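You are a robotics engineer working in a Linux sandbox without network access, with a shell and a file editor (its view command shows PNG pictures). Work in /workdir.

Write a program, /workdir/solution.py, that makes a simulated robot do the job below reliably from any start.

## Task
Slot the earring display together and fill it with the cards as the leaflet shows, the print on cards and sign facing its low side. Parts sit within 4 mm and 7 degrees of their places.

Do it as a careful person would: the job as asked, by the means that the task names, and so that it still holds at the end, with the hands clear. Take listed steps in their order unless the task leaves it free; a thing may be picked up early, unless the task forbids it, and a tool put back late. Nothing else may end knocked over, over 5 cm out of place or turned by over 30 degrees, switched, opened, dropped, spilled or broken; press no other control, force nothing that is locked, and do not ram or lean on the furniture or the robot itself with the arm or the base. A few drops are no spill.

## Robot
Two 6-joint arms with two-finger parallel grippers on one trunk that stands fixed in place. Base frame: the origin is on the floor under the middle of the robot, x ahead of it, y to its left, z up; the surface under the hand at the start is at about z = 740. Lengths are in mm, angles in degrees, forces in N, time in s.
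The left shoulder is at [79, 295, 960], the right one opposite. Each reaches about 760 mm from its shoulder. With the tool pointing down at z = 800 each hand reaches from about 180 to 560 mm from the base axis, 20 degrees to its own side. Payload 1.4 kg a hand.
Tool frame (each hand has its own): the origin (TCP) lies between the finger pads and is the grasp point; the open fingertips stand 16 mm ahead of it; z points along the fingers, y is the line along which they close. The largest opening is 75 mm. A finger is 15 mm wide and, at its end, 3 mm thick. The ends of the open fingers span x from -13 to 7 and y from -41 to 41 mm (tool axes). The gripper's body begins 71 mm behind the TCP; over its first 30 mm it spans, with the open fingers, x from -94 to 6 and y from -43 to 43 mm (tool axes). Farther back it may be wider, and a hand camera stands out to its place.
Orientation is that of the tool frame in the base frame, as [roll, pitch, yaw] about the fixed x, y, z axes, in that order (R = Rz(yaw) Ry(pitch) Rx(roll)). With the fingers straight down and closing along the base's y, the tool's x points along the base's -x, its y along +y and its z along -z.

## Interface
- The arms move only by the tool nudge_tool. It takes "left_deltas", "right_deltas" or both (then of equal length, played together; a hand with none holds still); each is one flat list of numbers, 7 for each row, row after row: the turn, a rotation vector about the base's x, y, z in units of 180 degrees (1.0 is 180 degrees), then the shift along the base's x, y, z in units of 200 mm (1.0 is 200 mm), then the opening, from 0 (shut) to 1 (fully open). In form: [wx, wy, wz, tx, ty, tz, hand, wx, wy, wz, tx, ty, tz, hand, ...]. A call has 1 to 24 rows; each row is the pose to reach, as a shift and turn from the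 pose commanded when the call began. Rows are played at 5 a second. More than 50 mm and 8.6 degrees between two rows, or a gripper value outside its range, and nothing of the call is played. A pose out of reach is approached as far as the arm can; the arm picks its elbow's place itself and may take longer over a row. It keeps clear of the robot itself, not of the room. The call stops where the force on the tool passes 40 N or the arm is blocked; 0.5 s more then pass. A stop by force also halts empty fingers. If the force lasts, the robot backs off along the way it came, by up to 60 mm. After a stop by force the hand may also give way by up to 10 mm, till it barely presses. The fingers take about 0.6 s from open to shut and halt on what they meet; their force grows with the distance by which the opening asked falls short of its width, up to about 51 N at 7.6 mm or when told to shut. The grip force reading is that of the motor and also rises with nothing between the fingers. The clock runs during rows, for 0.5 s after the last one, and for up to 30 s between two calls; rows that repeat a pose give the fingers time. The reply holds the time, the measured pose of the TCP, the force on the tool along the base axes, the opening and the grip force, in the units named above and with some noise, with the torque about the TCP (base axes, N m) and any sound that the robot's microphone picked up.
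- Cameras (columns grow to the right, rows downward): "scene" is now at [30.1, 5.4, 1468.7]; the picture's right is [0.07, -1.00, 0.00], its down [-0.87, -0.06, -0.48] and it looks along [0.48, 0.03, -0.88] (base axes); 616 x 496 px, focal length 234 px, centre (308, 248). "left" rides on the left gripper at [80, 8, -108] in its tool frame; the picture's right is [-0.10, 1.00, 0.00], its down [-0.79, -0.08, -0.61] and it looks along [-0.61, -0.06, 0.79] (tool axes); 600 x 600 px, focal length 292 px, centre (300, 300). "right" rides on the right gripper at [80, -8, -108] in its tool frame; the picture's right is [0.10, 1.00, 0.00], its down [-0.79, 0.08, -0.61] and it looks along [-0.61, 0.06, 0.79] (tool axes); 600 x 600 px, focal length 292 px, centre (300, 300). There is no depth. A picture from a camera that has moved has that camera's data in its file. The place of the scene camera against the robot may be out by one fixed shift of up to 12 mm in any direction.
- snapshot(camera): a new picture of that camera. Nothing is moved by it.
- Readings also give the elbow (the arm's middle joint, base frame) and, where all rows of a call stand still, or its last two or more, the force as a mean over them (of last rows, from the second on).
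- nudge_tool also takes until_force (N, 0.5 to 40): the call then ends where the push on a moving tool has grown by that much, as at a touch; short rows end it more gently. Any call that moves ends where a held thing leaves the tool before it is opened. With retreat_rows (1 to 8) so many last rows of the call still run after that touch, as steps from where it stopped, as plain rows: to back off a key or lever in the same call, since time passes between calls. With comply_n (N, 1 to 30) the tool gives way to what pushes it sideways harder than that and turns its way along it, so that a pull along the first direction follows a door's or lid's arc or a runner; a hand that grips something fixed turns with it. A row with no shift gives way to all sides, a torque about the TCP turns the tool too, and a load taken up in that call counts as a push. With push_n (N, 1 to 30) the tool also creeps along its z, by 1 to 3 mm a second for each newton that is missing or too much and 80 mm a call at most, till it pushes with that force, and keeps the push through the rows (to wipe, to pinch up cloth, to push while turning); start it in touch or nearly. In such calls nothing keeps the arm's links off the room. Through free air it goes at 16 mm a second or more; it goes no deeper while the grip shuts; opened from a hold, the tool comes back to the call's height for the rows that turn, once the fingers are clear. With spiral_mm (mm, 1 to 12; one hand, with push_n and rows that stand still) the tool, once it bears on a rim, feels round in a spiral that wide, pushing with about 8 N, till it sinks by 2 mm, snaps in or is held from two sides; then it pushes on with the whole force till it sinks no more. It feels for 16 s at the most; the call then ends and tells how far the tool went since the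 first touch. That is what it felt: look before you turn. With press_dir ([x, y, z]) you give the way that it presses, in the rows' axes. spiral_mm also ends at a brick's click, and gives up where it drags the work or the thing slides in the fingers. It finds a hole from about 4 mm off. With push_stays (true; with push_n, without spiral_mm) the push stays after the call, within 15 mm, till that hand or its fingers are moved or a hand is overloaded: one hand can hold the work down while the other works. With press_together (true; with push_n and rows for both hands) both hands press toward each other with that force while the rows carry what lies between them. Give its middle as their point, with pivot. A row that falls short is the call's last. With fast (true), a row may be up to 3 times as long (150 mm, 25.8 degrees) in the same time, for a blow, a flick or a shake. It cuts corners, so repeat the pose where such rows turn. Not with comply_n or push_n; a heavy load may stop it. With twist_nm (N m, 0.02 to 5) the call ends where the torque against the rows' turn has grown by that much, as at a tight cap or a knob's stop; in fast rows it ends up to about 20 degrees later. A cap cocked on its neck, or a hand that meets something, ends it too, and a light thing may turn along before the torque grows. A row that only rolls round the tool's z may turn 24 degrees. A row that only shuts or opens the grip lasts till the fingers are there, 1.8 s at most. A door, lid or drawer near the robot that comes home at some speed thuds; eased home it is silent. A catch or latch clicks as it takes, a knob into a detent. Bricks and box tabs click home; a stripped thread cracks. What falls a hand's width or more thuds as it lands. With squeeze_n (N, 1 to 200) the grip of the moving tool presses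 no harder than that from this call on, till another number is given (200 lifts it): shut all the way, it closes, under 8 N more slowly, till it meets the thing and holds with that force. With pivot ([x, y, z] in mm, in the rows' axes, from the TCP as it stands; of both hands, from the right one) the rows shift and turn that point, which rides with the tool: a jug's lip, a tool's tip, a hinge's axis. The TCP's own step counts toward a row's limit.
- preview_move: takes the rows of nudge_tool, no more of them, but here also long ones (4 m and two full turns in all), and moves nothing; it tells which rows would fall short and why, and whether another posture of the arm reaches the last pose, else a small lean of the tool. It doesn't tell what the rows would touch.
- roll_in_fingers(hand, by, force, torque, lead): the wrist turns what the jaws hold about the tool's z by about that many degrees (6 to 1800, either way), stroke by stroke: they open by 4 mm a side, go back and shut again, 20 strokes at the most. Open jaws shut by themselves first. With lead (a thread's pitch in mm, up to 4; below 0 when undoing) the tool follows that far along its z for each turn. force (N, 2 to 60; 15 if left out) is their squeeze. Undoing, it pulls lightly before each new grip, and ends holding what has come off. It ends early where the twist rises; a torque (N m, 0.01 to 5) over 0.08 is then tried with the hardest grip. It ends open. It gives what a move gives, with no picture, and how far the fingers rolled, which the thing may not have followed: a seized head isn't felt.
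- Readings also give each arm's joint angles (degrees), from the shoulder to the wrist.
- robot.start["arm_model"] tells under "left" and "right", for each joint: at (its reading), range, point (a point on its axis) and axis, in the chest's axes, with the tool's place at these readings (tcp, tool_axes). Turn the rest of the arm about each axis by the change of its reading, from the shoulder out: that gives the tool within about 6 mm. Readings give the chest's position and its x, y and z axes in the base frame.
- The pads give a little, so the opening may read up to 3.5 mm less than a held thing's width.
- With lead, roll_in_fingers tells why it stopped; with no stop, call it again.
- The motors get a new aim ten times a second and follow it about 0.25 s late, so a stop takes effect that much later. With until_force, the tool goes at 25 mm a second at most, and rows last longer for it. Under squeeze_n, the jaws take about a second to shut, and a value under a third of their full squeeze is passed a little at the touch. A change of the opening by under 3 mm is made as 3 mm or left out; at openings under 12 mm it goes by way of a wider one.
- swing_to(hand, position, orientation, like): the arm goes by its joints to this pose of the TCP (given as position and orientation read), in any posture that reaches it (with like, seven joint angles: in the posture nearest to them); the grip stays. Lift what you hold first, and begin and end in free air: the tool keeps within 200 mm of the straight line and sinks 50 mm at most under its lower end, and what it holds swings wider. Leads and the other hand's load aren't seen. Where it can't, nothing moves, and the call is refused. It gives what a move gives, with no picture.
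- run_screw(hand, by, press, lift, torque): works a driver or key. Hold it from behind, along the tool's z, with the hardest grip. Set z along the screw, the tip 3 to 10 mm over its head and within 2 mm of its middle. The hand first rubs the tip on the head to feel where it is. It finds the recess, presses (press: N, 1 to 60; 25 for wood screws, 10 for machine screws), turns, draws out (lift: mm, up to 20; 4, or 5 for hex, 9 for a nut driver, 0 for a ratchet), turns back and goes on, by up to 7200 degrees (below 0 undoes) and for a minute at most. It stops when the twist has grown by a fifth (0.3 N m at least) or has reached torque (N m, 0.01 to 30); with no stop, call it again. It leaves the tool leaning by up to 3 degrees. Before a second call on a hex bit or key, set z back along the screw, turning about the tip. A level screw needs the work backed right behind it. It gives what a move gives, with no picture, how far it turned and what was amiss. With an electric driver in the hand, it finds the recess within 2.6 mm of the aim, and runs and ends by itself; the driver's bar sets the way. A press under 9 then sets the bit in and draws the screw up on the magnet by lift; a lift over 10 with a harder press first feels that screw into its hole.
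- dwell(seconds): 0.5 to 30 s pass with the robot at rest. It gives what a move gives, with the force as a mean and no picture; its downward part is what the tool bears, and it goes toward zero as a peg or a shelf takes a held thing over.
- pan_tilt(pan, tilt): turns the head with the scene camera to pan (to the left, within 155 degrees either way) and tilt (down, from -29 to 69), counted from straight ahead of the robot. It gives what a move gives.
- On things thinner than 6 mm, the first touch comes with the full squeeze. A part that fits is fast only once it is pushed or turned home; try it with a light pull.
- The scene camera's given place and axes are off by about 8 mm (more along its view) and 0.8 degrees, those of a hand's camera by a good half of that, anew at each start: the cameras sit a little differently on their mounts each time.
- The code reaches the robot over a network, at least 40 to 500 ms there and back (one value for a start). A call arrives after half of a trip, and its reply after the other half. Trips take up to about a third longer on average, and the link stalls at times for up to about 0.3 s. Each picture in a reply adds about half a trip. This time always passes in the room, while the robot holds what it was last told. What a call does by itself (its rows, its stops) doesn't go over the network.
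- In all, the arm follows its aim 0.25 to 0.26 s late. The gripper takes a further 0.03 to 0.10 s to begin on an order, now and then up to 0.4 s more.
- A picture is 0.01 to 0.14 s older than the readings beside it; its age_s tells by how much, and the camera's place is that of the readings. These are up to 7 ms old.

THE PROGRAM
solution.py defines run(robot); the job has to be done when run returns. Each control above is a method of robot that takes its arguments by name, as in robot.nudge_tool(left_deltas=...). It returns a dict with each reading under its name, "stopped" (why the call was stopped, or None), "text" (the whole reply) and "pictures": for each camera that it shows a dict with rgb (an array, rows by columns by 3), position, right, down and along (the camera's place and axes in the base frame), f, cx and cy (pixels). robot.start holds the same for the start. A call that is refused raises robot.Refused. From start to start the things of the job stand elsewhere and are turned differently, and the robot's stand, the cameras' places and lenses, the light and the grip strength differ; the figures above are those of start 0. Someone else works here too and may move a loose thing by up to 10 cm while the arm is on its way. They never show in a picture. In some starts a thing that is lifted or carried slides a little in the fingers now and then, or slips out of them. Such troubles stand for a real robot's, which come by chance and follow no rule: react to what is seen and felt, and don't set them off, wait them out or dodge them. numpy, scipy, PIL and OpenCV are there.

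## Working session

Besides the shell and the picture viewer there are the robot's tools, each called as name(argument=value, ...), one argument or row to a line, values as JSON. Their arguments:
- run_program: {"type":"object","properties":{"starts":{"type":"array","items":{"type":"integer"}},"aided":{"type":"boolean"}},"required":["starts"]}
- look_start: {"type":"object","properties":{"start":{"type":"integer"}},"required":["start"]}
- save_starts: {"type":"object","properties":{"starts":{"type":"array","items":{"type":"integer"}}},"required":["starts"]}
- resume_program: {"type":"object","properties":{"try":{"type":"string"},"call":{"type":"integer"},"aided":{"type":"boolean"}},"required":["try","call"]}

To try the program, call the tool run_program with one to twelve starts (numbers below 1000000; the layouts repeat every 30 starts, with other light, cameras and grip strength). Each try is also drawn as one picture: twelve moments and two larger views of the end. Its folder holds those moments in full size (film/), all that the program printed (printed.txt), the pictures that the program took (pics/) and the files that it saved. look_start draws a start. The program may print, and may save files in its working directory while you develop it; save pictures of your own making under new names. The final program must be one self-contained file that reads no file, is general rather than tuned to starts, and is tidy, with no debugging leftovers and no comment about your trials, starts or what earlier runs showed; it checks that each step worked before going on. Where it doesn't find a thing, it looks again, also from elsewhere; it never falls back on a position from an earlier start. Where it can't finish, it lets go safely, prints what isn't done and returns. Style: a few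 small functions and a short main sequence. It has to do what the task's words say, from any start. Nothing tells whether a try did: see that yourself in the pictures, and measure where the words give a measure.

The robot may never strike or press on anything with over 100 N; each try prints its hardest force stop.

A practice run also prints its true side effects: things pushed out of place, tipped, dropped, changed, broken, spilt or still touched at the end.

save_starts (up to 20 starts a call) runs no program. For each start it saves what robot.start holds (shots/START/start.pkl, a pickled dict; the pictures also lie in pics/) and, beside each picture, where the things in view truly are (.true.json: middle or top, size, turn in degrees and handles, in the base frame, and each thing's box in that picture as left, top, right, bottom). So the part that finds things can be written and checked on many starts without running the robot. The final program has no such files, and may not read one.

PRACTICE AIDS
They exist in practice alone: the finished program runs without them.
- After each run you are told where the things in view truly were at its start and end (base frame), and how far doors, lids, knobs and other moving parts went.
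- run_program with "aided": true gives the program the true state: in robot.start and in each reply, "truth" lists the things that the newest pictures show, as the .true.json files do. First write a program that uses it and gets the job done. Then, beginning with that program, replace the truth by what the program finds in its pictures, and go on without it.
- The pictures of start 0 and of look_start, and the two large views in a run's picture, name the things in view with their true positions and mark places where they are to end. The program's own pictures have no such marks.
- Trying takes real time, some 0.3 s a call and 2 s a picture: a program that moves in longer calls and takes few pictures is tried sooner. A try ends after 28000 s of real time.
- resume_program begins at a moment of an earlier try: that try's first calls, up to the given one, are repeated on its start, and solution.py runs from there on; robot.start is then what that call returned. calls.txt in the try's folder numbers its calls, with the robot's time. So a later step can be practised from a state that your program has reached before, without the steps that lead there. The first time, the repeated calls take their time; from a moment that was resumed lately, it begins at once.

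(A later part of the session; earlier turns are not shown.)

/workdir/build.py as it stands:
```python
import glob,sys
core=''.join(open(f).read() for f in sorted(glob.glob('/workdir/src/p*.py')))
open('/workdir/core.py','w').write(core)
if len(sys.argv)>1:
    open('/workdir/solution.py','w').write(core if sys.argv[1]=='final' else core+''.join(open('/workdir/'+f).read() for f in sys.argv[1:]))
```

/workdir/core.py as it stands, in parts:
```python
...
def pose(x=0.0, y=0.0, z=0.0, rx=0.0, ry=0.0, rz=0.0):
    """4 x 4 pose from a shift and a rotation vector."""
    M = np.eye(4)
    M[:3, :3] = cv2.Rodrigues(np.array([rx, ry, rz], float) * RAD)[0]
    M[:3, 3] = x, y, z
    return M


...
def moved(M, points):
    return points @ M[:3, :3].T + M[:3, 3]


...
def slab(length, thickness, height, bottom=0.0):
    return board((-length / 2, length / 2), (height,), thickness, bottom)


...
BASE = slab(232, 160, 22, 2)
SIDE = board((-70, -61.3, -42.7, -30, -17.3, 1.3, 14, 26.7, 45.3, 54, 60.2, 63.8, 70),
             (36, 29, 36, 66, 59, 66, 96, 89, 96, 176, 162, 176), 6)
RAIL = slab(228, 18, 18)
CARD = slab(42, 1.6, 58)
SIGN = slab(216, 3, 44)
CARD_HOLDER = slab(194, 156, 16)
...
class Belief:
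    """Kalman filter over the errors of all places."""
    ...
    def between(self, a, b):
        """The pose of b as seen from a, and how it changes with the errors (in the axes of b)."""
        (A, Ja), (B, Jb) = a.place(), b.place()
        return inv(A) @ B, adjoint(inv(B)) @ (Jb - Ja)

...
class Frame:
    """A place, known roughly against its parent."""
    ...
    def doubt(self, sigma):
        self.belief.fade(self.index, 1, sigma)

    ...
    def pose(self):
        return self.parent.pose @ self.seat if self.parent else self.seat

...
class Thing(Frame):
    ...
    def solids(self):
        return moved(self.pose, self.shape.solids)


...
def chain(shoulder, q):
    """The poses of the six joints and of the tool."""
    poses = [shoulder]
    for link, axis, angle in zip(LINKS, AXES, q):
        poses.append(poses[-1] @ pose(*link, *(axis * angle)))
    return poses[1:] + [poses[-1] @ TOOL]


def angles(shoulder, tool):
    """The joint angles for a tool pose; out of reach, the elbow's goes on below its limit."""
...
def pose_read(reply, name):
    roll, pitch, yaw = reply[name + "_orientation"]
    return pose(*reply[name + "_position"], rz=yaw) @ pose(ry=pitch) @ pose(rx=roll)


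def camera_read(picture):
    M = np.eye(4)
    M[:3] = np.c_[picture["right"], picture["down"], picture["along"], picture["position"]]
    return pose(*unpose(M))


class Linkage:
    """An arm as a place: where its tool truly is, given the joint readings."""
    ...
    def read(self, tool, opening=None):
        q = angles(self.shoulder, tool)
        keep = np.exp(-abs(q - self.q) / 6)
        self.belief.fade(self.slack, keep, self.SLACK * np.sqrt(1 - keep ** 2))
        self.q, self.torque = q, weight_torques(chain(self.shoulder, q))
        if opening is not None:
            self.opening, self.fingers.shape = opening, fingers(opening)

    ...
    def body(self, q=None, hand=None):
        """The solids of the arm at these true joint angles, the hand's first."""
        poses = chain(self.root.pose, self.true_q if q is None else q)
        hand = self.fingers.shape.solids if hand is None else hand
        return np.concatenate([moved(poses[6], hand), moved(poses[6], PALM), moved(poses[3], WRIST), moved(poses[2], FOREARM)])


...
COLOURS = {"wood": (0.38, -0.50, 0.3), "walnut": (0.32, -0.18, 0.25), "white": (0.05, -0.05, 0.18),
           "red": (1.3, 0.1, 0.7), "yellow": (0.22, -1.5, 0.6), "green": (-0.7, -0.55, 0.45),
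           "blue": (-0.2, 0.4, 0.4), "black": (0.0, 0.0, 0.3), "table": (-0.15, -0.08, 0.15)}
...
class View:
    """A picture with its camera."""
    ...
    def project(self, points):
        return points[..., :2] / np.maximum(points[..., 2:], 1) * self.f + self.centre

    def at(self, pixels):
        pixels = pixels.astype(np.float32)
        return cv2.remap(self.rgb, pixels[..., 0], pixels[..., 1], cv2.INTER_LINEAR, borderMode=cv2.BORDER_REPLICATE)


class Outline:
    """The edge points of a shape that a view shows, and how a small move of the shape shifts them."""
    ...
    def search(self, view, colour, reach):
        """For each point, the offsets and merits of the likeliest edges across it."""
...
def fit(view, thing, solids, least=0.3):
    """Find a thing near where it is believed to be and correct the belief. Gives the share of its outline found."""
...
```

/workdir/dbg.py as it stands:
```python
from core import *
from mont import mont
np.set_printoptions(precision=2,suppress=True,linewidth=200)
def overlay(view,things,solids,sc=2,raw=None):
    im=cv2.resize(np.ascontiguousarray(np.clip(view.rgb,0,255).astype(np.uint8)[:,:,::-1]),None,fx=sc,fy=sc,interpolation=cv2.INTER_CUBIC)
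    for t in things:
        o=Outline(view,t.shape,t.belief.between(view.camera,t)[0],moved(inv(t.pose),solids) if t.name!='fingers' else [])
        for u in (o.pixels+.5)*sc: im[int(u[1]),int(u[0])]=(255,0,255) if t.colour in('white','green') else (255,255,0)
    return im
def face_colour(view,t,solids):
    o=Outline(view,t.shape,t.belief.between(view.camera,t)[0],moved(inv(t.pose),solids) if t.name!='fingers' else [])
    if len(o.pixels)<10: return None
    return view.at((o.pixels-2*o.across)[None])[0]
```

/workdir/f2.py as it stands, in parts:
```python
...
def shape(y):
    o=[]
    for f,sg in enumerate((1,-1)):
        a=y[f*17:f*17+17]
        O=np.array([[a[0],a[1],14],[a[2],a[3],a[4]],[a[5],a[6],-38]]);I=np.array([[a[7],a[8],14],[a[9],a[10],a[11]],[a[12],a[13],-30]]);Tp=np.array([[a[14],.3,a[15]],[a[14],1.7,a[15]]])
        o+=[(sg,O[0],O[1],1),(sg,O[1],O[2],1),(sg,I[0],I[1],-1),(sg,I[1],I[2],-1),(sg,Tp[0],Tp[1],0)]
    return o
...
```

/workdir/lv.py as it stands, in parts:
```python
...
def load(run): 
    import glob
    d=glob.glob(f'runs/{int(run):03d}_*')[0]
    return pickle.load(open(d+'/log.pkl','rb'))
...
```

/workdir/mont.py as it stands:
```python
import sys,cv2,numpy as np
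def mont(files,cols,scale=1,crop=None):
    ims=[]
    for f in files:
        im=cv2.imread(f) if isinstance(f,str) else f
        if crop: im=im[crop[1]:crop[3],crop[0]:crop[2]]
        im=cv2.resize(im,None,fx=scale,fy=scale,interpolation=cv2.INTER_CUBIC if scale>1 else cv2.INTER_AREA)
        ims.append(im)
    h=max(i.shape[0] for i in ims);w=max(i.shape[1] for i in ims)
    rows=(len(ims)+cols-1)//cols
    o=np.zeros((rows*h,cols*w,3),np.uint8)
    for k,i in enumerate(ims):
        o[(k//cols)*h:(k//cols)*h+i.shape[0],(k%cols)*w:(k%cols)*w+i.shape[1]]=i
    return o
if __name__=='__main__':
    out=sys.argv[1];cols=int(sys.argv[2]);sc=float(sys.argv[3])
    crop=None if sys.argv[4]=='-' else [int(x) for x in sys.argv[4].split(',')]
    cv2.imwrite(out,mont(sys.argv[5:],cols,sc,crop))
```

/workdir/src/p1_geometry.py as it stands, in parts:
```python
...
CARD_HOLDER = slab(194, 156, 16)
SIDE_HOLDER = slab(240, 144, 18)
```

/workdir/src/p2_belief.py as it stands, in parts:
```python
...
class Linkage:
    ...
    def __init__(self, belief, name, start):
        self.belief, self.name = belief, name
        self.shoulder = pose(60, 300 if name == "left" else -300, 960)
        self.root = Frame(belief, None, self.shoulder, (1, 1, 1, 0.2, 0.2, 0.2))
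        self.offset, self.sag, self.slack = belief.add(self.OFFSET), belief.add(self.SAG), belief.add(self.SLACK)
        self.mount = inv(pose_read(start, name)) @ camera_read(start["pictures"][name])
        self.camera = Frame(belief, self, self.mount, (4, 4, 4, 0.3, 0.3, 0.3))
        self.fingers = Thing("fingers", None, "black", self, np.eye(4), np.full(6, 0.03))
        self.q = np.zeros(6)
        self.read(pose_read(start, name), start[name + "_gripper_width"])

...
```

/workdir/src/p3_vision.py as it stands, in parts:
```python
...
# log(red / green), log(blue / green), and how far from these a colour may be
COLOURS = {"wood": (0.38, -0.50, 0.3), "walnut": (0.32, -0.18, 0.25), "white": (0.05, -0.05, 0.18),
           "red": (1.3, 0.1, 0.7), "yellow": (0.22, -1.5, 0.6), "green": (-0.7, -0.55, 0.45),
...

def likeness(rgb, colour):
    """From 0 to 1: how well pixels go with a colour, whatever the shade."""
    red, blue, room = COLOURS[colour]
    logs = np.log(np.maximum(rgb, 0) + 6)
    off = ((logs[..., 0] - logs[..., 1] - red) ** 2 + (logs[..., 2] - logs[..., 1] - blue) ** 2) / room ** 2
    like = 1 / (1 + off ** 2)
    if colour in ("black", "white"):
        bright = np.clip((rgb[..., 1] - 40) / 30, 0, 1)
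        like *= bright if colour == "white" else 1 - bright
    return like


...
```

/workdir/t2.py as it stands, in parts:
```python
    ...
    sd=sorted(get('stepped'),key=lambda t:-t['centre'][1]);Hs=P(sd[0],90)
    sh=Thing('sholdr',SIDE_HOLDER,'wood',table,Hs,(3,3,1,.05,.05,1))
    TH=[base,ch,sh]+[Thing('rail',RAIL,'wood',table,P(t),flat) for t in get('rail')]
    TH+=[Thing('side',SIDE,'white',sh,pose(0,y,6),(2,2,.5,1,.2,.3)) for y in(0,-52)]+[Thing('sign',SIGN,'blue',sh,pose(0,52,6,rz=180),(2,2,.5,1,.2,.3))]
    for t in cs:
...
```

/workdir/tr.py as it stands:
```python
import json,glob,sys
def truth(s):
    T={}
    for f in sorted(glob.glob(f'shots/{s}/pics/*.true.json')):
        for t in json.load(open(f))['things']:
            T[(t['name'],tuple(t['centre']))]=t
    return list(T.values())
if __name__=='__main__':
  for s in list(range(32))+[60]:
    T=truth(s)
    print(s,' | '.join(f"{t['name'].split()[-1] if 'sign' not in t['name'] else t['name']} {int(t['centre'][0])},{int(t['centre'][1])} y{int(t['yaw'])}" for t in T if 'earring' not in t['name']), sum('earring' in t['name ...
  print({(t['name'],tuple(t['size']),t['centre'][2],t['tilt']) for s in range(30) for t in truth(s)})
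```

View /workdir/v/a.png

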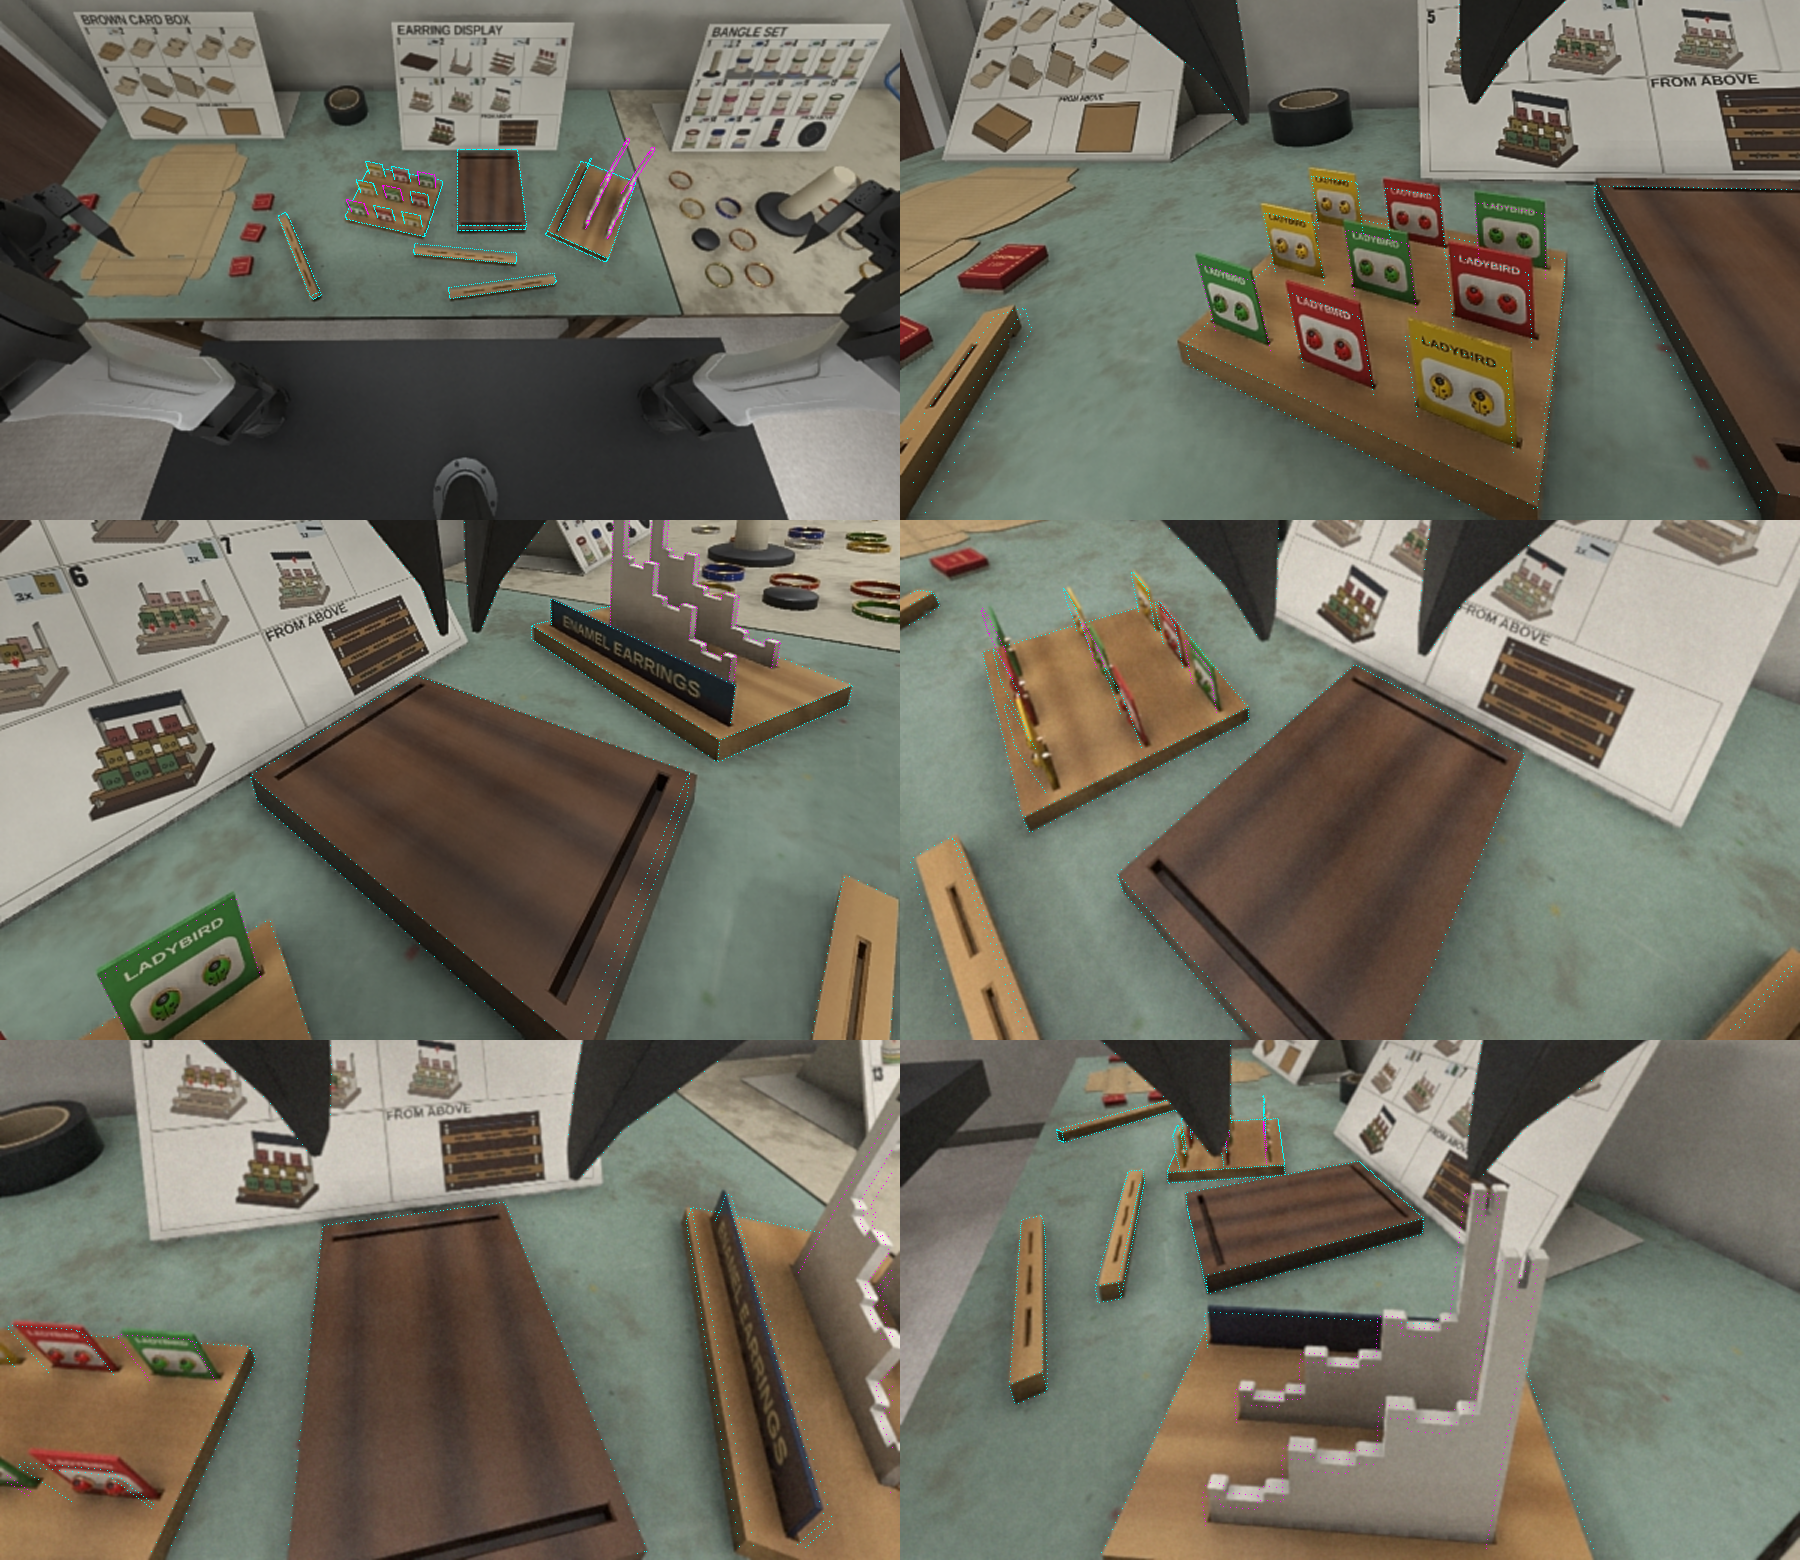

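```bash
cd /workdir && cat > t3.py <<'E'
from dbg import *;import pickle,sys,time
import core
core.COLOURS.update({"wood":(.25,-.42,.25),"walnut":(.25,-.22,.25),"white":(.08,-.13,.18),"red":(1.0,-.15,.55),"yellow":(.22,-1.1,.5),"green":(-.42,-.65,.4),"blue":(-.05,.15,.3),"black":(.06,-.1,.3)})
ACC={}
def faces(v,t,sol,reach):
    o=Outline(v,t.shape,t.belief.between(v.camera,t)[0],moved(inv(t.pose),sol))
    if len(o.pixels)<30: return
    off,m=o.search(v,t.colour,reach);k=(m/(1+(off/reach*1.5)**2)).argmax(1);off=off[np.arange(len(k)),k];m=m[np.arange(len(k)),k]
    lo,hi=t.shape.solids.min((0,1)),t.shape.solids.max((0,1))
    J=np.c_[o.rates[:,:3]*(abs(o.points-lo)<.01),o.rates[:,:3]*(abs(o.points-hi)<.01)]
    ACC.setdefault(t.name,[]).append((J,off,m/o.mates**.5))
for s in [0,2,4,5,6,7,12,13,14,20,23,28]:
    S=pickle.load(open(f'shots/{s}/start.pkl','rb'));L=pickle.load(open(f'runs/007_start{s}/log.pkl','rb'))
    B=Belief();table=Frame(B,None,pose(z=740),(0,0,.5,.02,.02,0));A={n:Linkage(B,n,S) for n in('left','right')}
    Tt=L[0]['r']['truth'];flat=(.7,.7,.1,.02,.02,.4);TH=[]
    P=lambda t,dy=0:pose(*t['centre'][:2],0,rz=t['yaw']+dy)
    get=lambda k:[t for t in Tt if k in t['name']]
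    base=Thing('base',BASE,'walnut',table,P(get('base')[0]),flat)
    cs=get('earring card');c=np.mean([t['centre'] for t in cs],0);Hc=pose(c[0],c[1],0,rz=cs[0]['yaw'])@pose(0,4,0)
    ch=Thing('choldr',CARD_HOLDER,'wood',table,Hc,(2,2,.1,.02,.02,.5))
    sd=sorted(get('stepped'),key=lambda t:-t['centre'][1]);Hs=P(sd[0],90)
    sh=Thing('sholdr',slab(232,144,16),'wood',table,Hs,flat)
    TH=[base,ch,sh]+[Thing('rail',RAIL,'wood',table,P(t),flat) for t in get('rail')]
    TH+=[Thing('side',SIDE,'white',sh,pose(0,y,6),(.2,.2,.1,.5,.05,.1)) for y in(0,-52)]+[Thing('sign',SIGN,'blue',sh,pose(0,52,6,rz=180),(.2,.2,.1,1,.05,.1))]
    for t in cs:
        p=(inv(Hc)@P(t))[:2,3];TH.append(Thing('card',CARD,t['name'].split()[0],ch,pose(round(p[0]/66)*66,round((p[1]+4)/58)*58-4,6),(.4,.3,.1,2.5,.3,.6)))
    for n in A: q=fit(View(S['pictures'][n],A[n].camera),A[n].fingers,np.zeros((0,8,3)))
    al=[]
    for e in L[1:]:
        n=e['cam'];p=e['r']['pictures'][n];a=A[n];a.read(camera_read(p)@inv(a.mount),e['last'][n+'_gripper_width']);a.root.doubt((1,1,1,.2,.2,.2))
        v=View(p,a.camera);mine=lambda:np.concatenate([t.solids for t in TH]+[a.body()[:6]])
        def size(t): return len(Outline(v,t.shape,B.between(v.camera,t)[0],moved(inv(t.pose),mine())).pixels)
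        r={t:fit(v,t,mine()) for t in sorted(TH[:2],key=lambda t:-size(t))+TH[3:]};al+=[q for q in r.values() if q is not None]
        for t in TH:
            if r.get(t) or (t is sh and r[TH[6]] and r[TH[7]]): faces(v,t,mine(),6 if t is sh else 3)
    print(s,'fail',sum(q==0 for q in al),len(al),np.mean([B.x[t.index] for t in TH[9:]],0))
for k,a in ACC.items():
    J,off,m=[np.concatenate(x) for x in zip(*a)];x=np.zeros(6)
    for wd in(3,2,1,.7,.5,.5): w=m/(1+((off-J@x)/wd)**2)**2;x=np.linalg.solve(J.T@(J*w[:,None])+1e-3*np.eye(6),J.T@(w*off))
    print(k,len(a),'lo',x[:3],'hi',x[3:],np.median(abs(off-J@x)[m>np.median(m)]))
E
python3 t3.py
```

```text
0 fail 12 115 [ 0.31  0.48 -0.01 -0.43 -0.01 -0.15]
2 fail 23 98 [ 0.4   0.33  0.   -0.43 -0.06 -0.15]
4 fail 6 97 [-0.17  0.28 -0.01 -0.71  0.04  0.21]
5 fail 2 98 [-0.17  0.58 -0.03 -0.48 -0.01 -0.08]
6 fail 4 78 [ 0.18  0.29 -0.01 -0.4  -0.06 -0.16]
7 fail 4 114 [ 0.47  0.52 -0.02 -0.41 -0.11 -0.28]
12 fail 7 87 [ 0.    0.36 -0.03 -0.32  0.02 -0.06]
13 fail 11 113 [ 0.16  0.47 -0.01 -0.49 -0.02 -0.08]
14 fail 12 112 [ 0.03  0.54 -0.03 -0.53 -0.01 -0.02]
20 fail 5 113 [-0.18  0.49 -0.03 -0.53  0.07  0.05]
23 fail 20 107 [-0.28  0.3  -0.   -0.33  0.02  0.2 ]
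28 fail 1 96 [ 0.07  0.49 -0.02 -0.34 -0.    0.04]
base 106 lo [-0.03 -0.05  0.26] hi [ 0.03  0.02 -0.  ] 0.09278284473106937
choldr 85 lo [ 0.02 -0.21  0.39] hi [ 0.04 -0.15  0.12] 0.1480529792626344
sholdr 67 lo [0.18 0.19 0.76] hi [ 0.21 -0.15  2.59] 0.21512120957385217
rail 133 lo [-0.07 -0.08  0.29] hi [ 0.03  0.09 -0.02] 0.11354284420371269
side 128 lo [ 0.18 -0.15  0.  ] hi [0.01 0.12 0.37] 0.1783202749026715
sign 78 lo [0.21 0.06 0.  ] hi [-0.23 -0.04 -0.01] 0.1668623295177603
card 511 lo [0.07 0.32 0.  ] hi [-0.05  0.07 -0.13] 0.3124643628824747
```

```bash
cd /workdir && python3 - <<'E'
import re
s=open('src/p3_vision.py').read()
a=s.index('COLOURS = {');b=s.index('def likeness')
s=s[:a]+'''COLOURS = {"wood": (0.25, -0.42, 0.25), "walnut": (0.25, -0.22, 0.25), "white": (0.08, -0.13, 0.18),
           "red": (1.0, -0.15, 0.55), "yellow": (0.22, -1.1, 0.5), "green": (-0.42, -0.65, 0.4),
           "blue": (-0.05, 0.15, 0.3), "black": (0.06, -0.1, 0.3), "table": (-0.15, -0.08, 0.15)}


'''+s[b:]
s=s.replace("(rgb[..., 1] - 40) / 30","(rgb[..., 1] - 55) / 30")
open('src/p3_vision.py','w').write(s)
E
sed -i 's/slab(240, 144, 18)/slab(232, 144, 20)/' src/p1_geometry.py; python3 build.py; sed -i 's/slab(232,144,16)/SIDE_HOLDER/' t3.py; python3 t3.py | tail -7
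sed -i 's/(2,2,.5,1,.2,.3)/(.3,.2,.1,.7,.1,.2)/g; s/(3,3,1,.05,.05,1)/flat/; s/round((p\[1\]+4)\/58)\*58-4,6/round((p[1]+4)\/58)*58-3.4,6/' t2.py; python3 t2.py 2 | cut -c1-220
```

```text
base 106 lo [-0.03 -0.05  0.26] hi [ 0.03  0.03 -0.  ] 0.09367715419479089
choldr 85 lo [ 0.02 -0.22  0.39] hi [ 0.04 -0.16  0.12] 0.15030501308330904
sholdr 67 lo [0.17 0.19 0.76] hi [ 0.22 -0.13 -1.41] 0.2142781742770804
rail 133 lo [-0.07 -0.08  0.29] hi [ 0.03  0.09 -0.02] 0.11179586886139924
side 127 lo [ 0.19 -0.15  0.  ] hi [0.01 0.12 0.37] 0.17873984575271606
sign 78 lo [0.2  0.07 0.  ] hi [-0.22 -0.04 -0.02] 0.1641722990880962
card 510 lo [0.07 0.31 0.  ] hi [-0.05  0.08 -0.13] 0.3127868710424525
0 t 3.1 fail 20 150 sh [-0.11 -0.77 -0.33] [array([ 0.23, -0.02,  0.04]), array([0.12, 0.07, 0.12]), array([-0.55, -0.03,  0.08])] [ 0.08  0.28 -0.18]
scene base:0.83 sholdr:0.78 choldr:0.75 rail:0.68 rail:0.85 rail:0.78 side:0.73 side:0.61 sign:0.00 g:0.40 g:0.39 g:0.42 y:0.42 y:0.45 y:0.42 r:0.57 r:0.53 r:0.51
left f:0.94 choldr:0.75 base:0.86 rail:0.79 rail:0.83 g:0.44 g:0.40 g:0.60 y:0.47 y:0.55 y:0.50 r:0.60 r:0.56 r:0.57
left f:0.93 choldr:0.72 rail:0.81 rail:0.78 g:0.45 g:0.42 g:0.61 y:0.59 y:0.55 y:0.47 r:0.63 r:0.59 r:0.52
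left f:0.85 sholdr:0.60 base:0.83 rail:0.88 rail:0.74 side:0.70 side:0.61 sign:0.71
left f:0.91 sholdr:0.63 base:0.85 rail:0.86 rail:0.70 side:0.70 side:0.55 sign:0.75
left f:0.91 choldr:0.77 base:0.86 rail:0.69 g:0.61 g:0.52 g:0.71 y:0.58 y:0.66 y:0.61 r:0.59 r:0.66 r:0.56
right choldr:0.71 base:0.73 rail:0.64 rail:0.67 rail:0.63 g:0.00 g:0.00 g:0.00 y:0.00 y:0.00 y:0.00 r:0.33 r:0.33 r:0.00
right choldr:0.71 base:0.72 rail:0.62 rail:0.67 rail:0.66 g:0.00 g:0.00 g:0.00 y:0.00 y:0.00 y:0.00 r:0.34 r:0.35 r:0.00
right f:0.90 base:0.77 choldr:0.65 sholdr:0.58 rail:0.54 rail:0.62 rail:0.66 side:0.56 side:0.59 sign:0.72 g:0.00 g:0.00 g:0.00 y:0.00 y:0.00 y:0.00 r:0.00 r:0.00 r:0.00
right f:0.92 base:0.84 sholdr:0.61 side:0.56 side:0.58 sign:0.50
2 t 3.5 fail 24 127 sh [ 0.14 -0.2  -0.23] [array([-0.31, -0.08,  0.04]), array([-0.09, -0.11,  0.15]), array([-0.34,  0.01, -0.03])] [-0.38  0.37 -0.12]
4 t 2.6 fail 10 135 sh [ 0.03  0.69 -0.23] [array([-0.02, -0.03,  0.06]), array([0.03, 0.14, 0.19]), array([-0.13,  0.03, -0.03])] [ 0.19  0.38 -0.38]
5 t 2.5 fail 0 132 sh [-0.05  0.23 -0.35] [array([0.02, 0.03, 0.07]), array([-0.11, -0.1 , -0.03]), array([-0.37, -0.  ,  0.02])] [-0.24  0.54 -0.35]
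6 t 2.5 fail 5 111 sh [ 0.25  0.27 -0.13] [array([-0.12,  0.12,  0.07]), array([-0.  ,  0.09,  0.1 ]), array([ 0.1 ,  0.07, -0.  ])] [-0.11 -0.16 -0.33]
7 t 2.8 fail 5 148 sh [-0.12 -0.23 -0.33] [array([-0.07, -0.1 ,  0.04]), array([-0.05,  0.03,  0.09]), array([-0.14,  0.07,  0.07])] [ 0.24 -0.05  0.36]
12 t 2.4 fail 6 117 sh [-0.86  0.06 -0.28] [array([-0.26, -0.12,  0.13]), array([-0.3 , -0.14,  0.12]), array([-0.33,  0.03,  0.03])] [-0.36  0.31 -0.46]
13 t 2.7 fail 10 145 sh [-0.7  -0.22 -0.39] [array([-0.08,  0.  , -0.01]), array([-0.08, -0.04,  0.02]), array([-0.16,  0.09, -0.07])] [-1.06 -0.98 -0.06]
14 t 2.6 fail 11 144 sh [-0.44 -0.56 -0.36] [array([ 0.11, -0.21,  0.03]), array([ 0.17, -0.2 ,  0.08]), array([-0.33,  0.09,  0.08])] [0.02 0.03 0.33]
20 t 2.7 fail 13 148 sh [-1.13  0.01 -0.29] [array([-0.12, -0.06,  0.05]), array([-0.1 , -0.04,  0.06]), array([-0.18, -0.02,  0.06])] [-0.69 -1.06 -0.18]
23 t 2.6 fail 24 139 sh [-0.02 -0.23 -0.14] [array([ 0.2 , -0.26,  0.1 ]), array([ 0.08, -0.25, -0.05]), array([-0.34,  0.08, -0.04])] [-0.38  0.4  -0.47]
28 t 2.6 fail 1 129 sh [ 0.21  0.25 -0.35] [array([-0.1 ,  0.02,  0.11]), array([-0.14,  0.12,  0.16]), array([-0.06,  0.08,  0.  ])] [ 0.43  0.26 -0.1 ]
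[-0.12  0.45 -0.4   1.29  0.34 -0.2   0.    0.01  0.01  0.12  0.12 -0.    1.19  0.08  0.06  0.06 -0.14 -0.  ]
[0.5  1.28 0.81 1.73 1.3  1.86 0.   0.08 0.05 0.24 0.2  0.01 2.53 1.11 0.45 0.12 0.15 0.01]
walnut 110 [0.05 0.25 0.33] [-0.33 -0.21 -0.14] [30.67 60.16 78.8 ]
wood 329 [0.12 0.24 0.34] [-0.55 -0.39 -0.28] [ 44.5   80.49 135.18]
white 143 [0.   0.08 0.15] [-0.2  -0.13 -0.07] [ 87.22 125.14 170.  ]
blue 84 [-0.18 -0.03  0.15] [-0.02  0.1   0.26] [20.19 35.55 60.02]
green 219 [-0.57 -0.38  0.13] [-0.85 -0.65 -0.28] [ 63.23  96.68 125.53]
yellow 201 [0.06 0.22 0.33] [-1.38 -0.93 -0.27] [ 78.43 121.58 155.73]
red 218 [0.37 0.94 1.23] [-0.39 -0.17 -0.09] [28.02 45.31 90.58]
black 116 [-0.03  0.06  0.14] [-0.23 -0.11 -0.05] [26.6  39.87 53.66]
```

View /workdir/v/a.png

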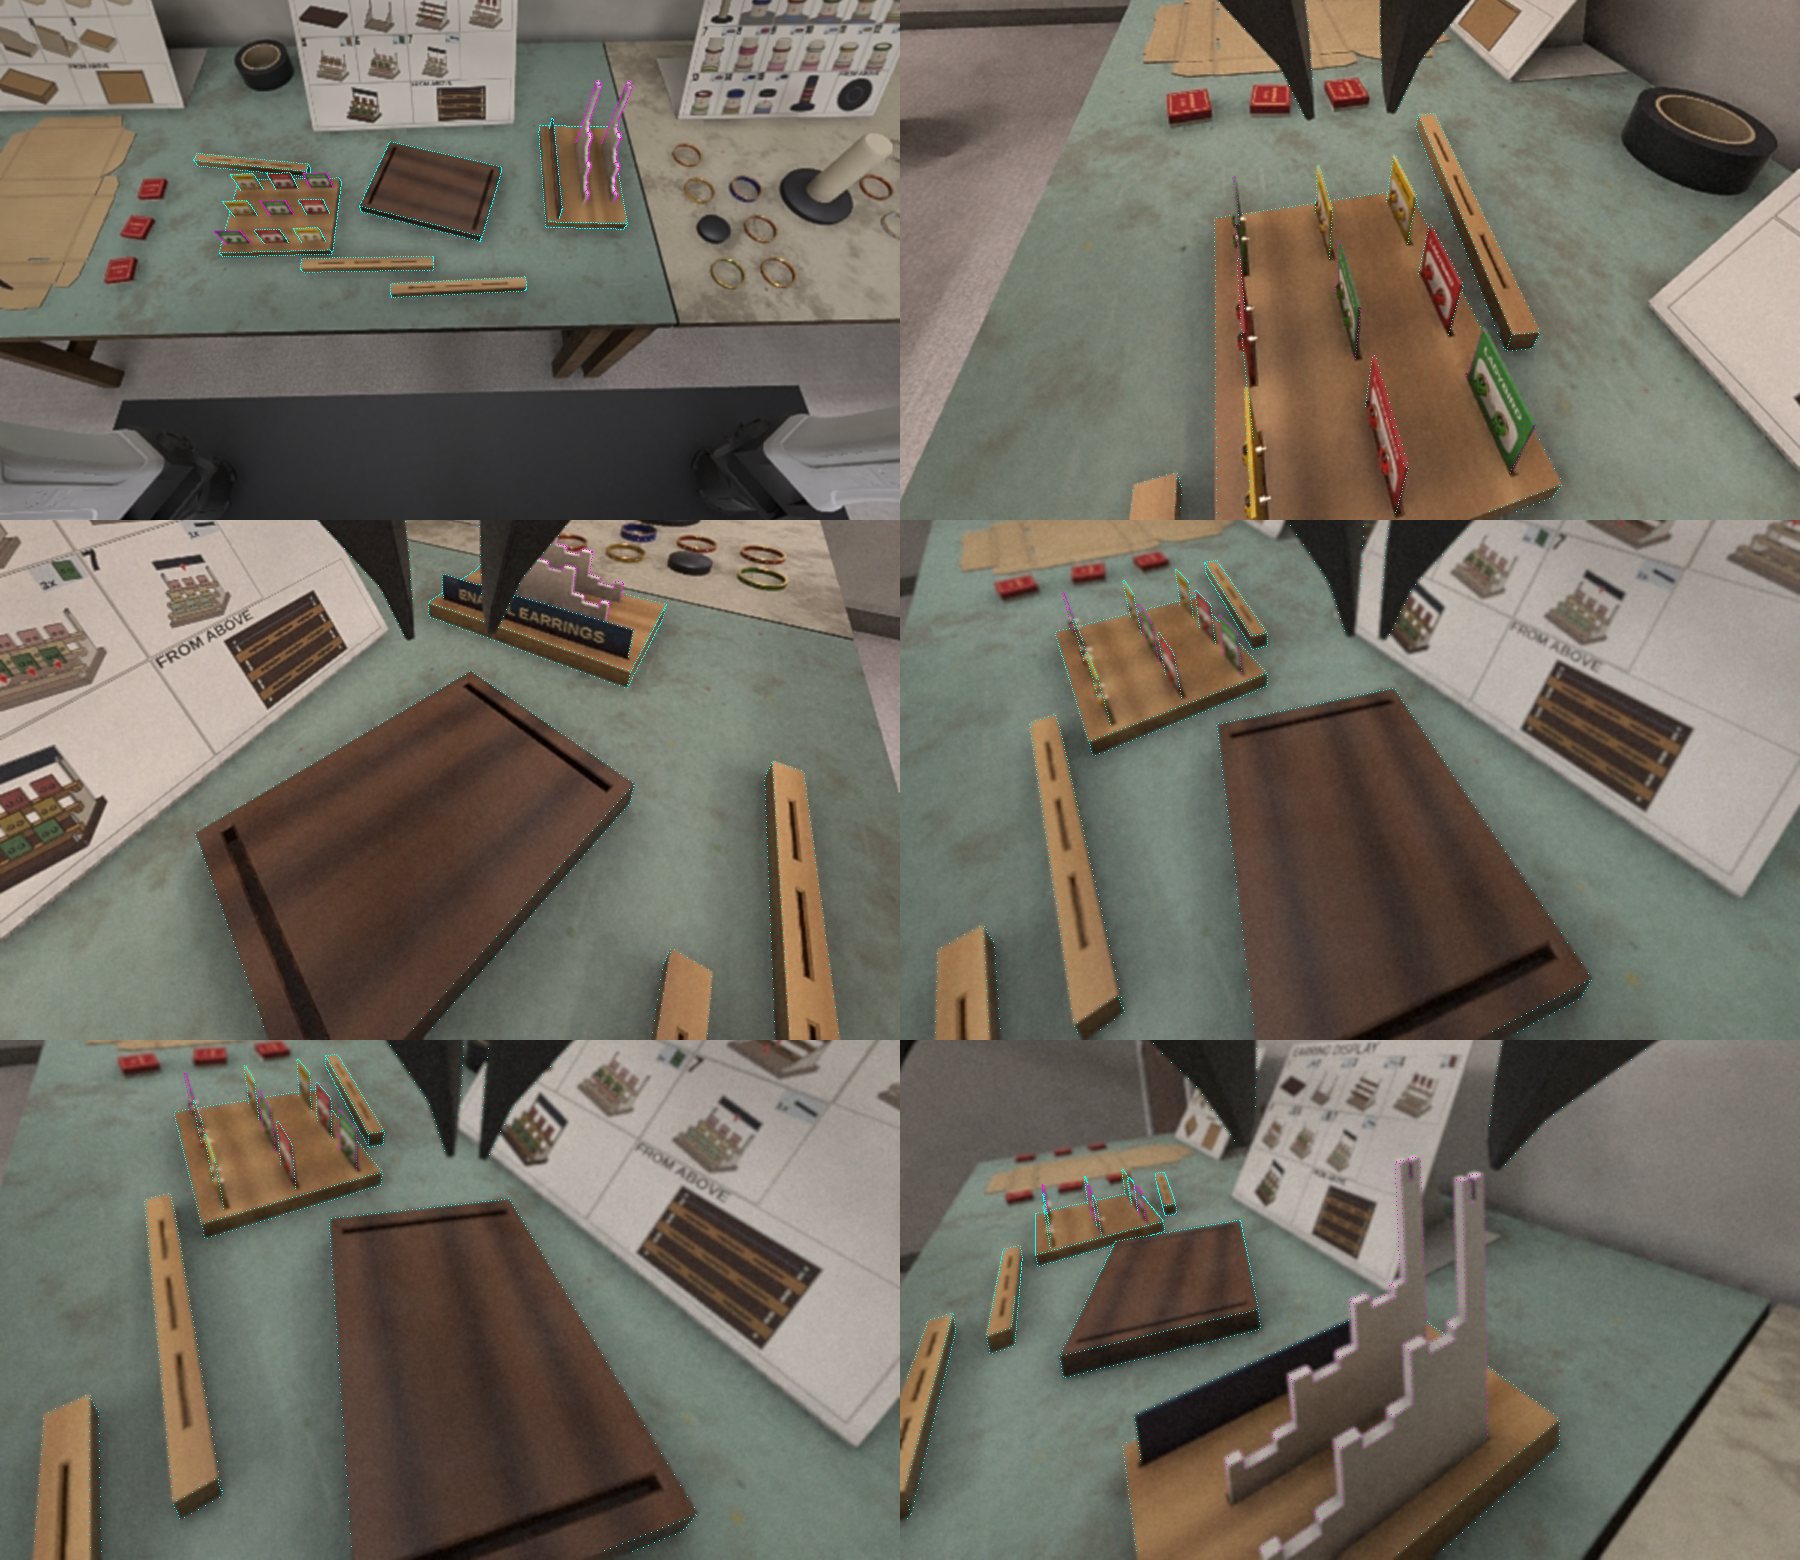

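```bash
cd /workdir && sed -i 's/slab(232, 144, 20)/slab(232, 144, 18.3)/' src/p1_geometry.py && sed -i 's/(1, 1, 1, 0.2, 0.2, 0.2))/(3, 3, 2, 0.2, 0.2, 0.2))/' src/p2_belief.py && python3 build.py
cat > t4.py <<'E'
from dbg import *;import pickle
R={}
for s in [0,2,4,5,6,7,12,13,14,20,23,28]:
    L=pickle.load(open(f'runs/007_start{s}/log.pkl','rb'));Tt=L[0]['r']['truth'];hp=L[0]['r']['pictures']['scene']
    B=Belief();table=Frame(B,None,pose(z=740),(0,0,.5,.02,.02,0));head=Frame(B,None,camera_read(hp),(8,8,8,.7,.7,.7));v=View(hp,head)
    P=lambda t,dy=0:pose(*t['centre'][:2],0,rz=t['yaw']+dy);get=lambda k:[t for t in Tt if k in t['name']];flat=(.7,.7,.2,.05,.05,.4)
    base=Thing('base',BASE,'walnut',table,P(get('base')[0]),flat);sd=sorted(get('stepped'),key=lambda t:-t['centre'][1])
    sh=Thing('sholdr',SIDE_HOLDER,'wood',table,P(sd[0],90),flat);rl=[Thing('rail',RAIL,'wood',table,P(t),flat) for t in get('rail')]
    for t in [base,sh]+rl: fit(v,t,t.solids)
    def col(M,pts): return v.at(v.project(moved(inv(head.pose)@M,np.array(pts,float)))[None])[0]
    g=np.array(list(itertools.product(range(250,650,10),range(-400,400,10),[0])));tb=np.median(col(table.pose,g),0)
    ch=lambda c:np.log(c+6)[...,[0,2]]-np.log(c+6)[...,1:2]
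    def add(k,c): R.setdefault(k,[]).append(np.r_[np.percentile(ch(c),[5,50,95],axis=0).T.ravel(),np.percentile(c[:,1]/tb[1],[5,50,95])])
    add('tablemed',tb[None]);add('base',col(base.pose,list(itertools.product(range(-80,80,5),range(-70,70,5),[22]))))
    add('rail',np.concatenate([col(t.pose,list(itertools.product(range(-108,-90,3),(-3,0,3),[18]))) for t in rl]));add('sh',col(sh.pose,list(itertools.product(range(-108,-85,3),range(-60,20,4),[18]))))
    c=col(table.pose,g);add('table',c[ch(c)[:,0]<.05])
    for k in('red','yellow','green'): add(k,np.concatenate([col(P(t)@pose(z=746),list(itertools.product((-15,-8,0,8,15),[0],(50,53)))) for t in get(k)]))
    print(s,tb,B.x[head.index])
for k,r in R.items(): print(k,np.min(r,0),np.max(r,0))
E
python3 t4.py
```

```text
0 [101.23 108.9   94.74] [-13.57   4.51   6.43   0.34   0.96  -0.37]
2 [102.32 105.23  94.45] [ -2.73 -17.59   7.8    0.59   0.53   1.  ]
4 [125.68 124.75 105.89] [-3.53  1.56 -4.59 -0.17 -0.07  0.17]
5 [103.44 107.86  96.73] [-8.99  3.35  5.7  -0.17 -0.32  0.26]
6 [153.34 152.3  124.31] [-1.23  3.44  2.51  0.14 -0.22  0.58]
7 [ 99.9  105.1   86.88] [-5.77  6.66  6.16 -0.1  -0.3   0.05]
12 [111.53 115.93 102.35] [-7.65 -2.33  0.04  0.65 -0.25 -0.18]
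13 [100.03  99.8   85.13] [ 3.87 -1.    7.81  0.2  -0.34 -0.02]
14 [110.18 120.15 106.97] [-1.08  6.43 -1.4   0.29  0.6  -0.28]
20 [105.65 106.75  89.37] [ 4.89  4.29 -2.99  0.64  0.03  0.28]
23 [103.27 103.31  86.14] [ 0.18  3.87 -3.08 -0.83 -0.07  0.6 ]
28 [104.81 109.16  94.1 ] [ 0.43 -4.07 25.23 -0.38  0.79  0.41]
tablemed [-0.08 -0.08 -0.08 -0.19 -0.19 -0.19  1.    1.    1.  ] [ 0.01  0.01  0.01 -0.1  -0.1  -0.1   1.    1.    1.  ]
base [ 0.14  0.19  0.23 -0.3  -0.26 -0.21  0.45  0.54  0.6 ] [ 0.29  0.32  0.36 -0.18 -0.14 -0.08  0.54  0.64  0.71]
rail [ 0.03  0.18  0.22 -0.45 -0.4  -0.36  0.51  0.88  1.04] [ 0.26  0.28  0.33 -0.32 -0.3  -0.01  1.08  1.15  1.25]
sh [ 0.19  0.21  0.23 -0.49 -0.47 -0.45  0.8   0.9   0.99] [ 0.3   0.32  0.34 -0.34 -0.32 -0.3   1.01  1.1   1.19]
table [-0.17 -0.15 -0.06 -0.18 -0.16 -0.15  0.79  1.05  1.16] [-0.06 -0.04  0.04 -0.1  -0.06 -0.04  0.89  1.1   1.37]
red [-0.03  0.31  0.42 -0.46 -0.34 -0.19  0.34  0.43  0.49] [ 0.72  0.87  1.01 -0.14 -0.09 -0.03  0.76  0.92  1.09]
yellow [-0.07  0.18  0.23 -1.56 -1.21 -1.02  0.67  0.8   0.88] [ 0.25  0.27  0.32 -0.59 -0.45 -0.17  0.97  1.09  1.41]
green [-0.49 -0.39 -0.32 -0.8  -0.6  -0.47  0.6   0.69  0.75] [-0.19  0.1   0.19 -0.47 -0.37 -0.14  1.02  1.22  1.36]
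```

```bash
cd /workdir && cat > exp1.py <<'E'

import pickle
PLAY=np.array([.15,1.0,.55,.55,.25,.35])
class A0:
    def __init__(s,robot,n):
        s.r=robot;s.n=n;s.sh=pose(60,300 if n=='left' else -300,960);s.aim=pose_read(robot.start,n);s.q=angles(s.sh,s.aim);s.c=s.q.copy();s.dir=np.zeros(6)
    def send(s,cs,**kw):
        rows=[]
        for c in cs:
            M=chain(s.sh,c)[-1];rows+=list(cv2.Rodrigues(M[:3,:3]@s.aim[:3,:3].T)[0].ravel()/np.pi)+list((M[:3,3]-s.aim[:3,3])/200)+[.1]
        r=s.r.nudge_tool(**{s.n+'_deltas':[float(x) for x in rows]},**kw);s.aim=M;s.c=np.array(c);s.rd=pose_read(r,s.n);s.q=angles(s.sh,s.rd);return r
    def far(s,q):
        n=int(abs(q-s.c).max()/3.5)+1;cs=[s.c+(q-s.c)*k/n for k in range(1,n+1)]+[q]*2;s.dir=np.sign(q-s.c)
        for i in range(0,len(cs),20): s.send(cs[i:i+20])
def run(robot):
    LOG=[];rng=np.random.default_rng(1)
    for n in('left','right'):
        a=A0(robot,n);sg=1 if n=='left' else -1
        q0=angles(a.sh,pose(370,90*sg,960,rz=-90*sg)@pose(ry=-20)@pose(ry=180));a.far(q0)
        for k in range(70):
            hold=int(rng.choice([1,2,4]))
            d=rng.normal(size=6)*PLAY*rng.choice([0,.3,1,2],size=6)-.15*(a.c-q0)
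            if k%10==9: d*=0
            r=a.send([a.c+d]*hold);LOG.append((n,hold,a.c,a.q,r['t'],r[n+'_force']))
            if k%10==4:
                r=robot.dwell(seconds=3);LOG.append((n,0,a.c,angles(a.sh,pose_read(r,n)),r['t'],r[n+'_force']))
        a.far(np.array([55*sg,0,100,65,0,0.]))
    pickle.dump(LOG,open('log.pkl','wb'))
E
python3 build.py exp1.py
```

```text
(no output)
```

run_program(
  starts=[9,14],
)

```text
start 9: the program ran to its end; ended at 219 s after 162 calls; force stops 0; side effects: none; picture: runs/008_start9/film.png
truly, at the start (base frame, mm): display base middle [484.0, -21.0, 751.0], turned 9.0 degrees; stepped side middle [447.0, -218.0, 834.0], turned -94.0 degrees; stepped side middle [443.0, -270.0, 834.0], turned -94.0 degrees; slotted rail middle [245.0, 274.0, 749.0], turned -96.0 degrees; slotted rail middle [282.0, -131.0, 749.0], turned 99.0 degrees; slotted rail middle [323.0, 190.0, 749.0], turned -91.0 degrees; green earring card middle [431.0, 266.0, 775.0], turned -86.0 degrees; green earring card middle [369.0, 328.0, 775.0], turned -86.0 degrees; green earring card middle [494.0, 205.0, 775.0], turned -86.0 degrees; yellow earring card middle [378.0, 196.0, 775.0], turned -86.0 degrees; yellow earring card middle [484.0, 336.0, 775.0], turned -86.0 degrees; yellow earring card middle [426.0, 332.0, 775.0], turned -86.0 degrees; red earring card middle [489.0, 271.0, 775.0], turned -86.0 degrees; red earring card middle [436.0, 201.0, 775.0], turned -86.0 degrees; red earring card middle [373.0, 262.0, 775.0], turned -86.0 degrees; blue sign middle [450.0, -166.0, 768.0], turned 176.0 degrees
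truly, at the end (base frame, mm): display base middle [484.0, -21.0, 751.0], turned 9.0 degrees; stepped side middle [447.0, -218.0, 834.0], turned -94.0 degrees; stepped side middle [443.0, -270.0, 834.0], turned -94.0 degrees; slotted rail middle [245.0, 274.0, 749.0], turned -96.0 degrees; slotted rail middle [282.0, -131.0, 749.0], turned 99.0 degrees; slotted rail middle [323.0, 190.0, 749.0], turned -91.0 degrees; green earring card middle [431.0, 266.0, 775.0], turned -86.0 degrees; green earring card middle [369.0, 328.0, 775.0], turned -86.0 degrees; green earring card middle [494.0, 205.0, 775.0], turned -86.0 degrees; yellow earring card middle [378.0, 196.0, 775.0], turned -86.0 degrees; yellow earring card middle [484.0, 336.0, 775.0], turned -86.0 degrees; yellow earring card middle [426.0, 332.0, 775.0], turned -86.0 degrees; red earring card middle [489.0, 271.0, 775.0], turned -86.0 degrees; red earring card middle [436.0, 201.0, 775.0], turned -86.0 degrees; red earring card middle [373.0, 262.0, 775.0], turned -86.0 degrees; blue sign middle [450.0, -166.0, 768.0], turned 176.0 degrees

start 14: the program ran to its end; ended at 240 s after 162 calls; force stops 0; side effects: none; picture: runs/008_start14/film.png
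truly, at the start (base frame, mm): display base middle [384.0, -53.0, 751.0], turned -89.0 degrees; stepped side middle [410.0, -308.0, 834.0], turned -112.0 degrees; stepped side middle [391.0, -357.0, 834.0], turned -112.0 degrees; slotted rail middle [274.0, 214.0, 749.0], turned 110.0 degrees; slotted rail middle [219.0, -28.0, 749.0], turned -94.0 degrees; slotted rail middle [578.0, -15.0, 749.0], turned 111.0 degrees; green earring card middle [426.0, 200.0, 775.0], turned -90.0 degrees; green earring card middle [368.0, 266.0, 775.0], turned -90.0 degrees; green earring card middle [484.0, 134.0, 775.0], turned -90.0 degrees; yellow earring card middle [368.0, 134.0, 775.0], turned -90.0 degrees; yellow earring card middle [484.0, 266.0, 775.0], turned -90.0 degrees; yellow earring card middle [426.0, 266.0, 775.0], turned -90.0 degrees; red earring card middle [484.0, 200.0, 775.0], turned -90.0 degrees; red earring card middle [426.0, 134.0, 775.0], turned -90.0 degrees; red earring card middle [368.0, 200.0, 775.0], turned -90.0 degrees; blue sign middle [429.0, -260.0, 768.0], turned 158.0 degrees
truly, at the end (base frame, mm): display base middle [384.0, -53.0, 751.0], turned -89.0 degrees; stepped side middle [410.0, -308.0, 834.0], turned -112.0 degrees; stepped side middle [391.0, -357.0, 834.0], turned -112.0 degrees; slotted rail middle [274.0, 214.0, 749.0], turned 110.0 degrees; slotted rail middle [219.0, -28.0, 749.0], turned -94.0 degrees; slotted rail middle [578.0, -15.0, 749.0], turned 111.0 degrees; green earring card middle [426.0, 200.0, 775.0], turned -90.0 degrees; green earring card middle [368.0, 266.0, 775.0], turned -90.0 degrees; green earring card middle [484.0, 134.0, 775.0], turned -90.0 degrees; yellow earring card middle [368.0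, 134.0, 775.0], turned -90.0 degrees; yellow earring card middle [484.0, 266.0, 775.0], turned -90.0 degrees; yellow earring card middle [426.0, 266.0, 775.0], turned -90.0 degrees; red earring card middle [484.0, 200.0, 775.0], turned -90.0 degrees; red earring card middle [426.0, 134.0, 775.0], turned -90.0 degrees; red earring card middle [368.0, 200.0, 775.0], turned -90.0 degrees; blue sign middle [429.0, -260.0, 768.0], turned 158.0 degrees
```

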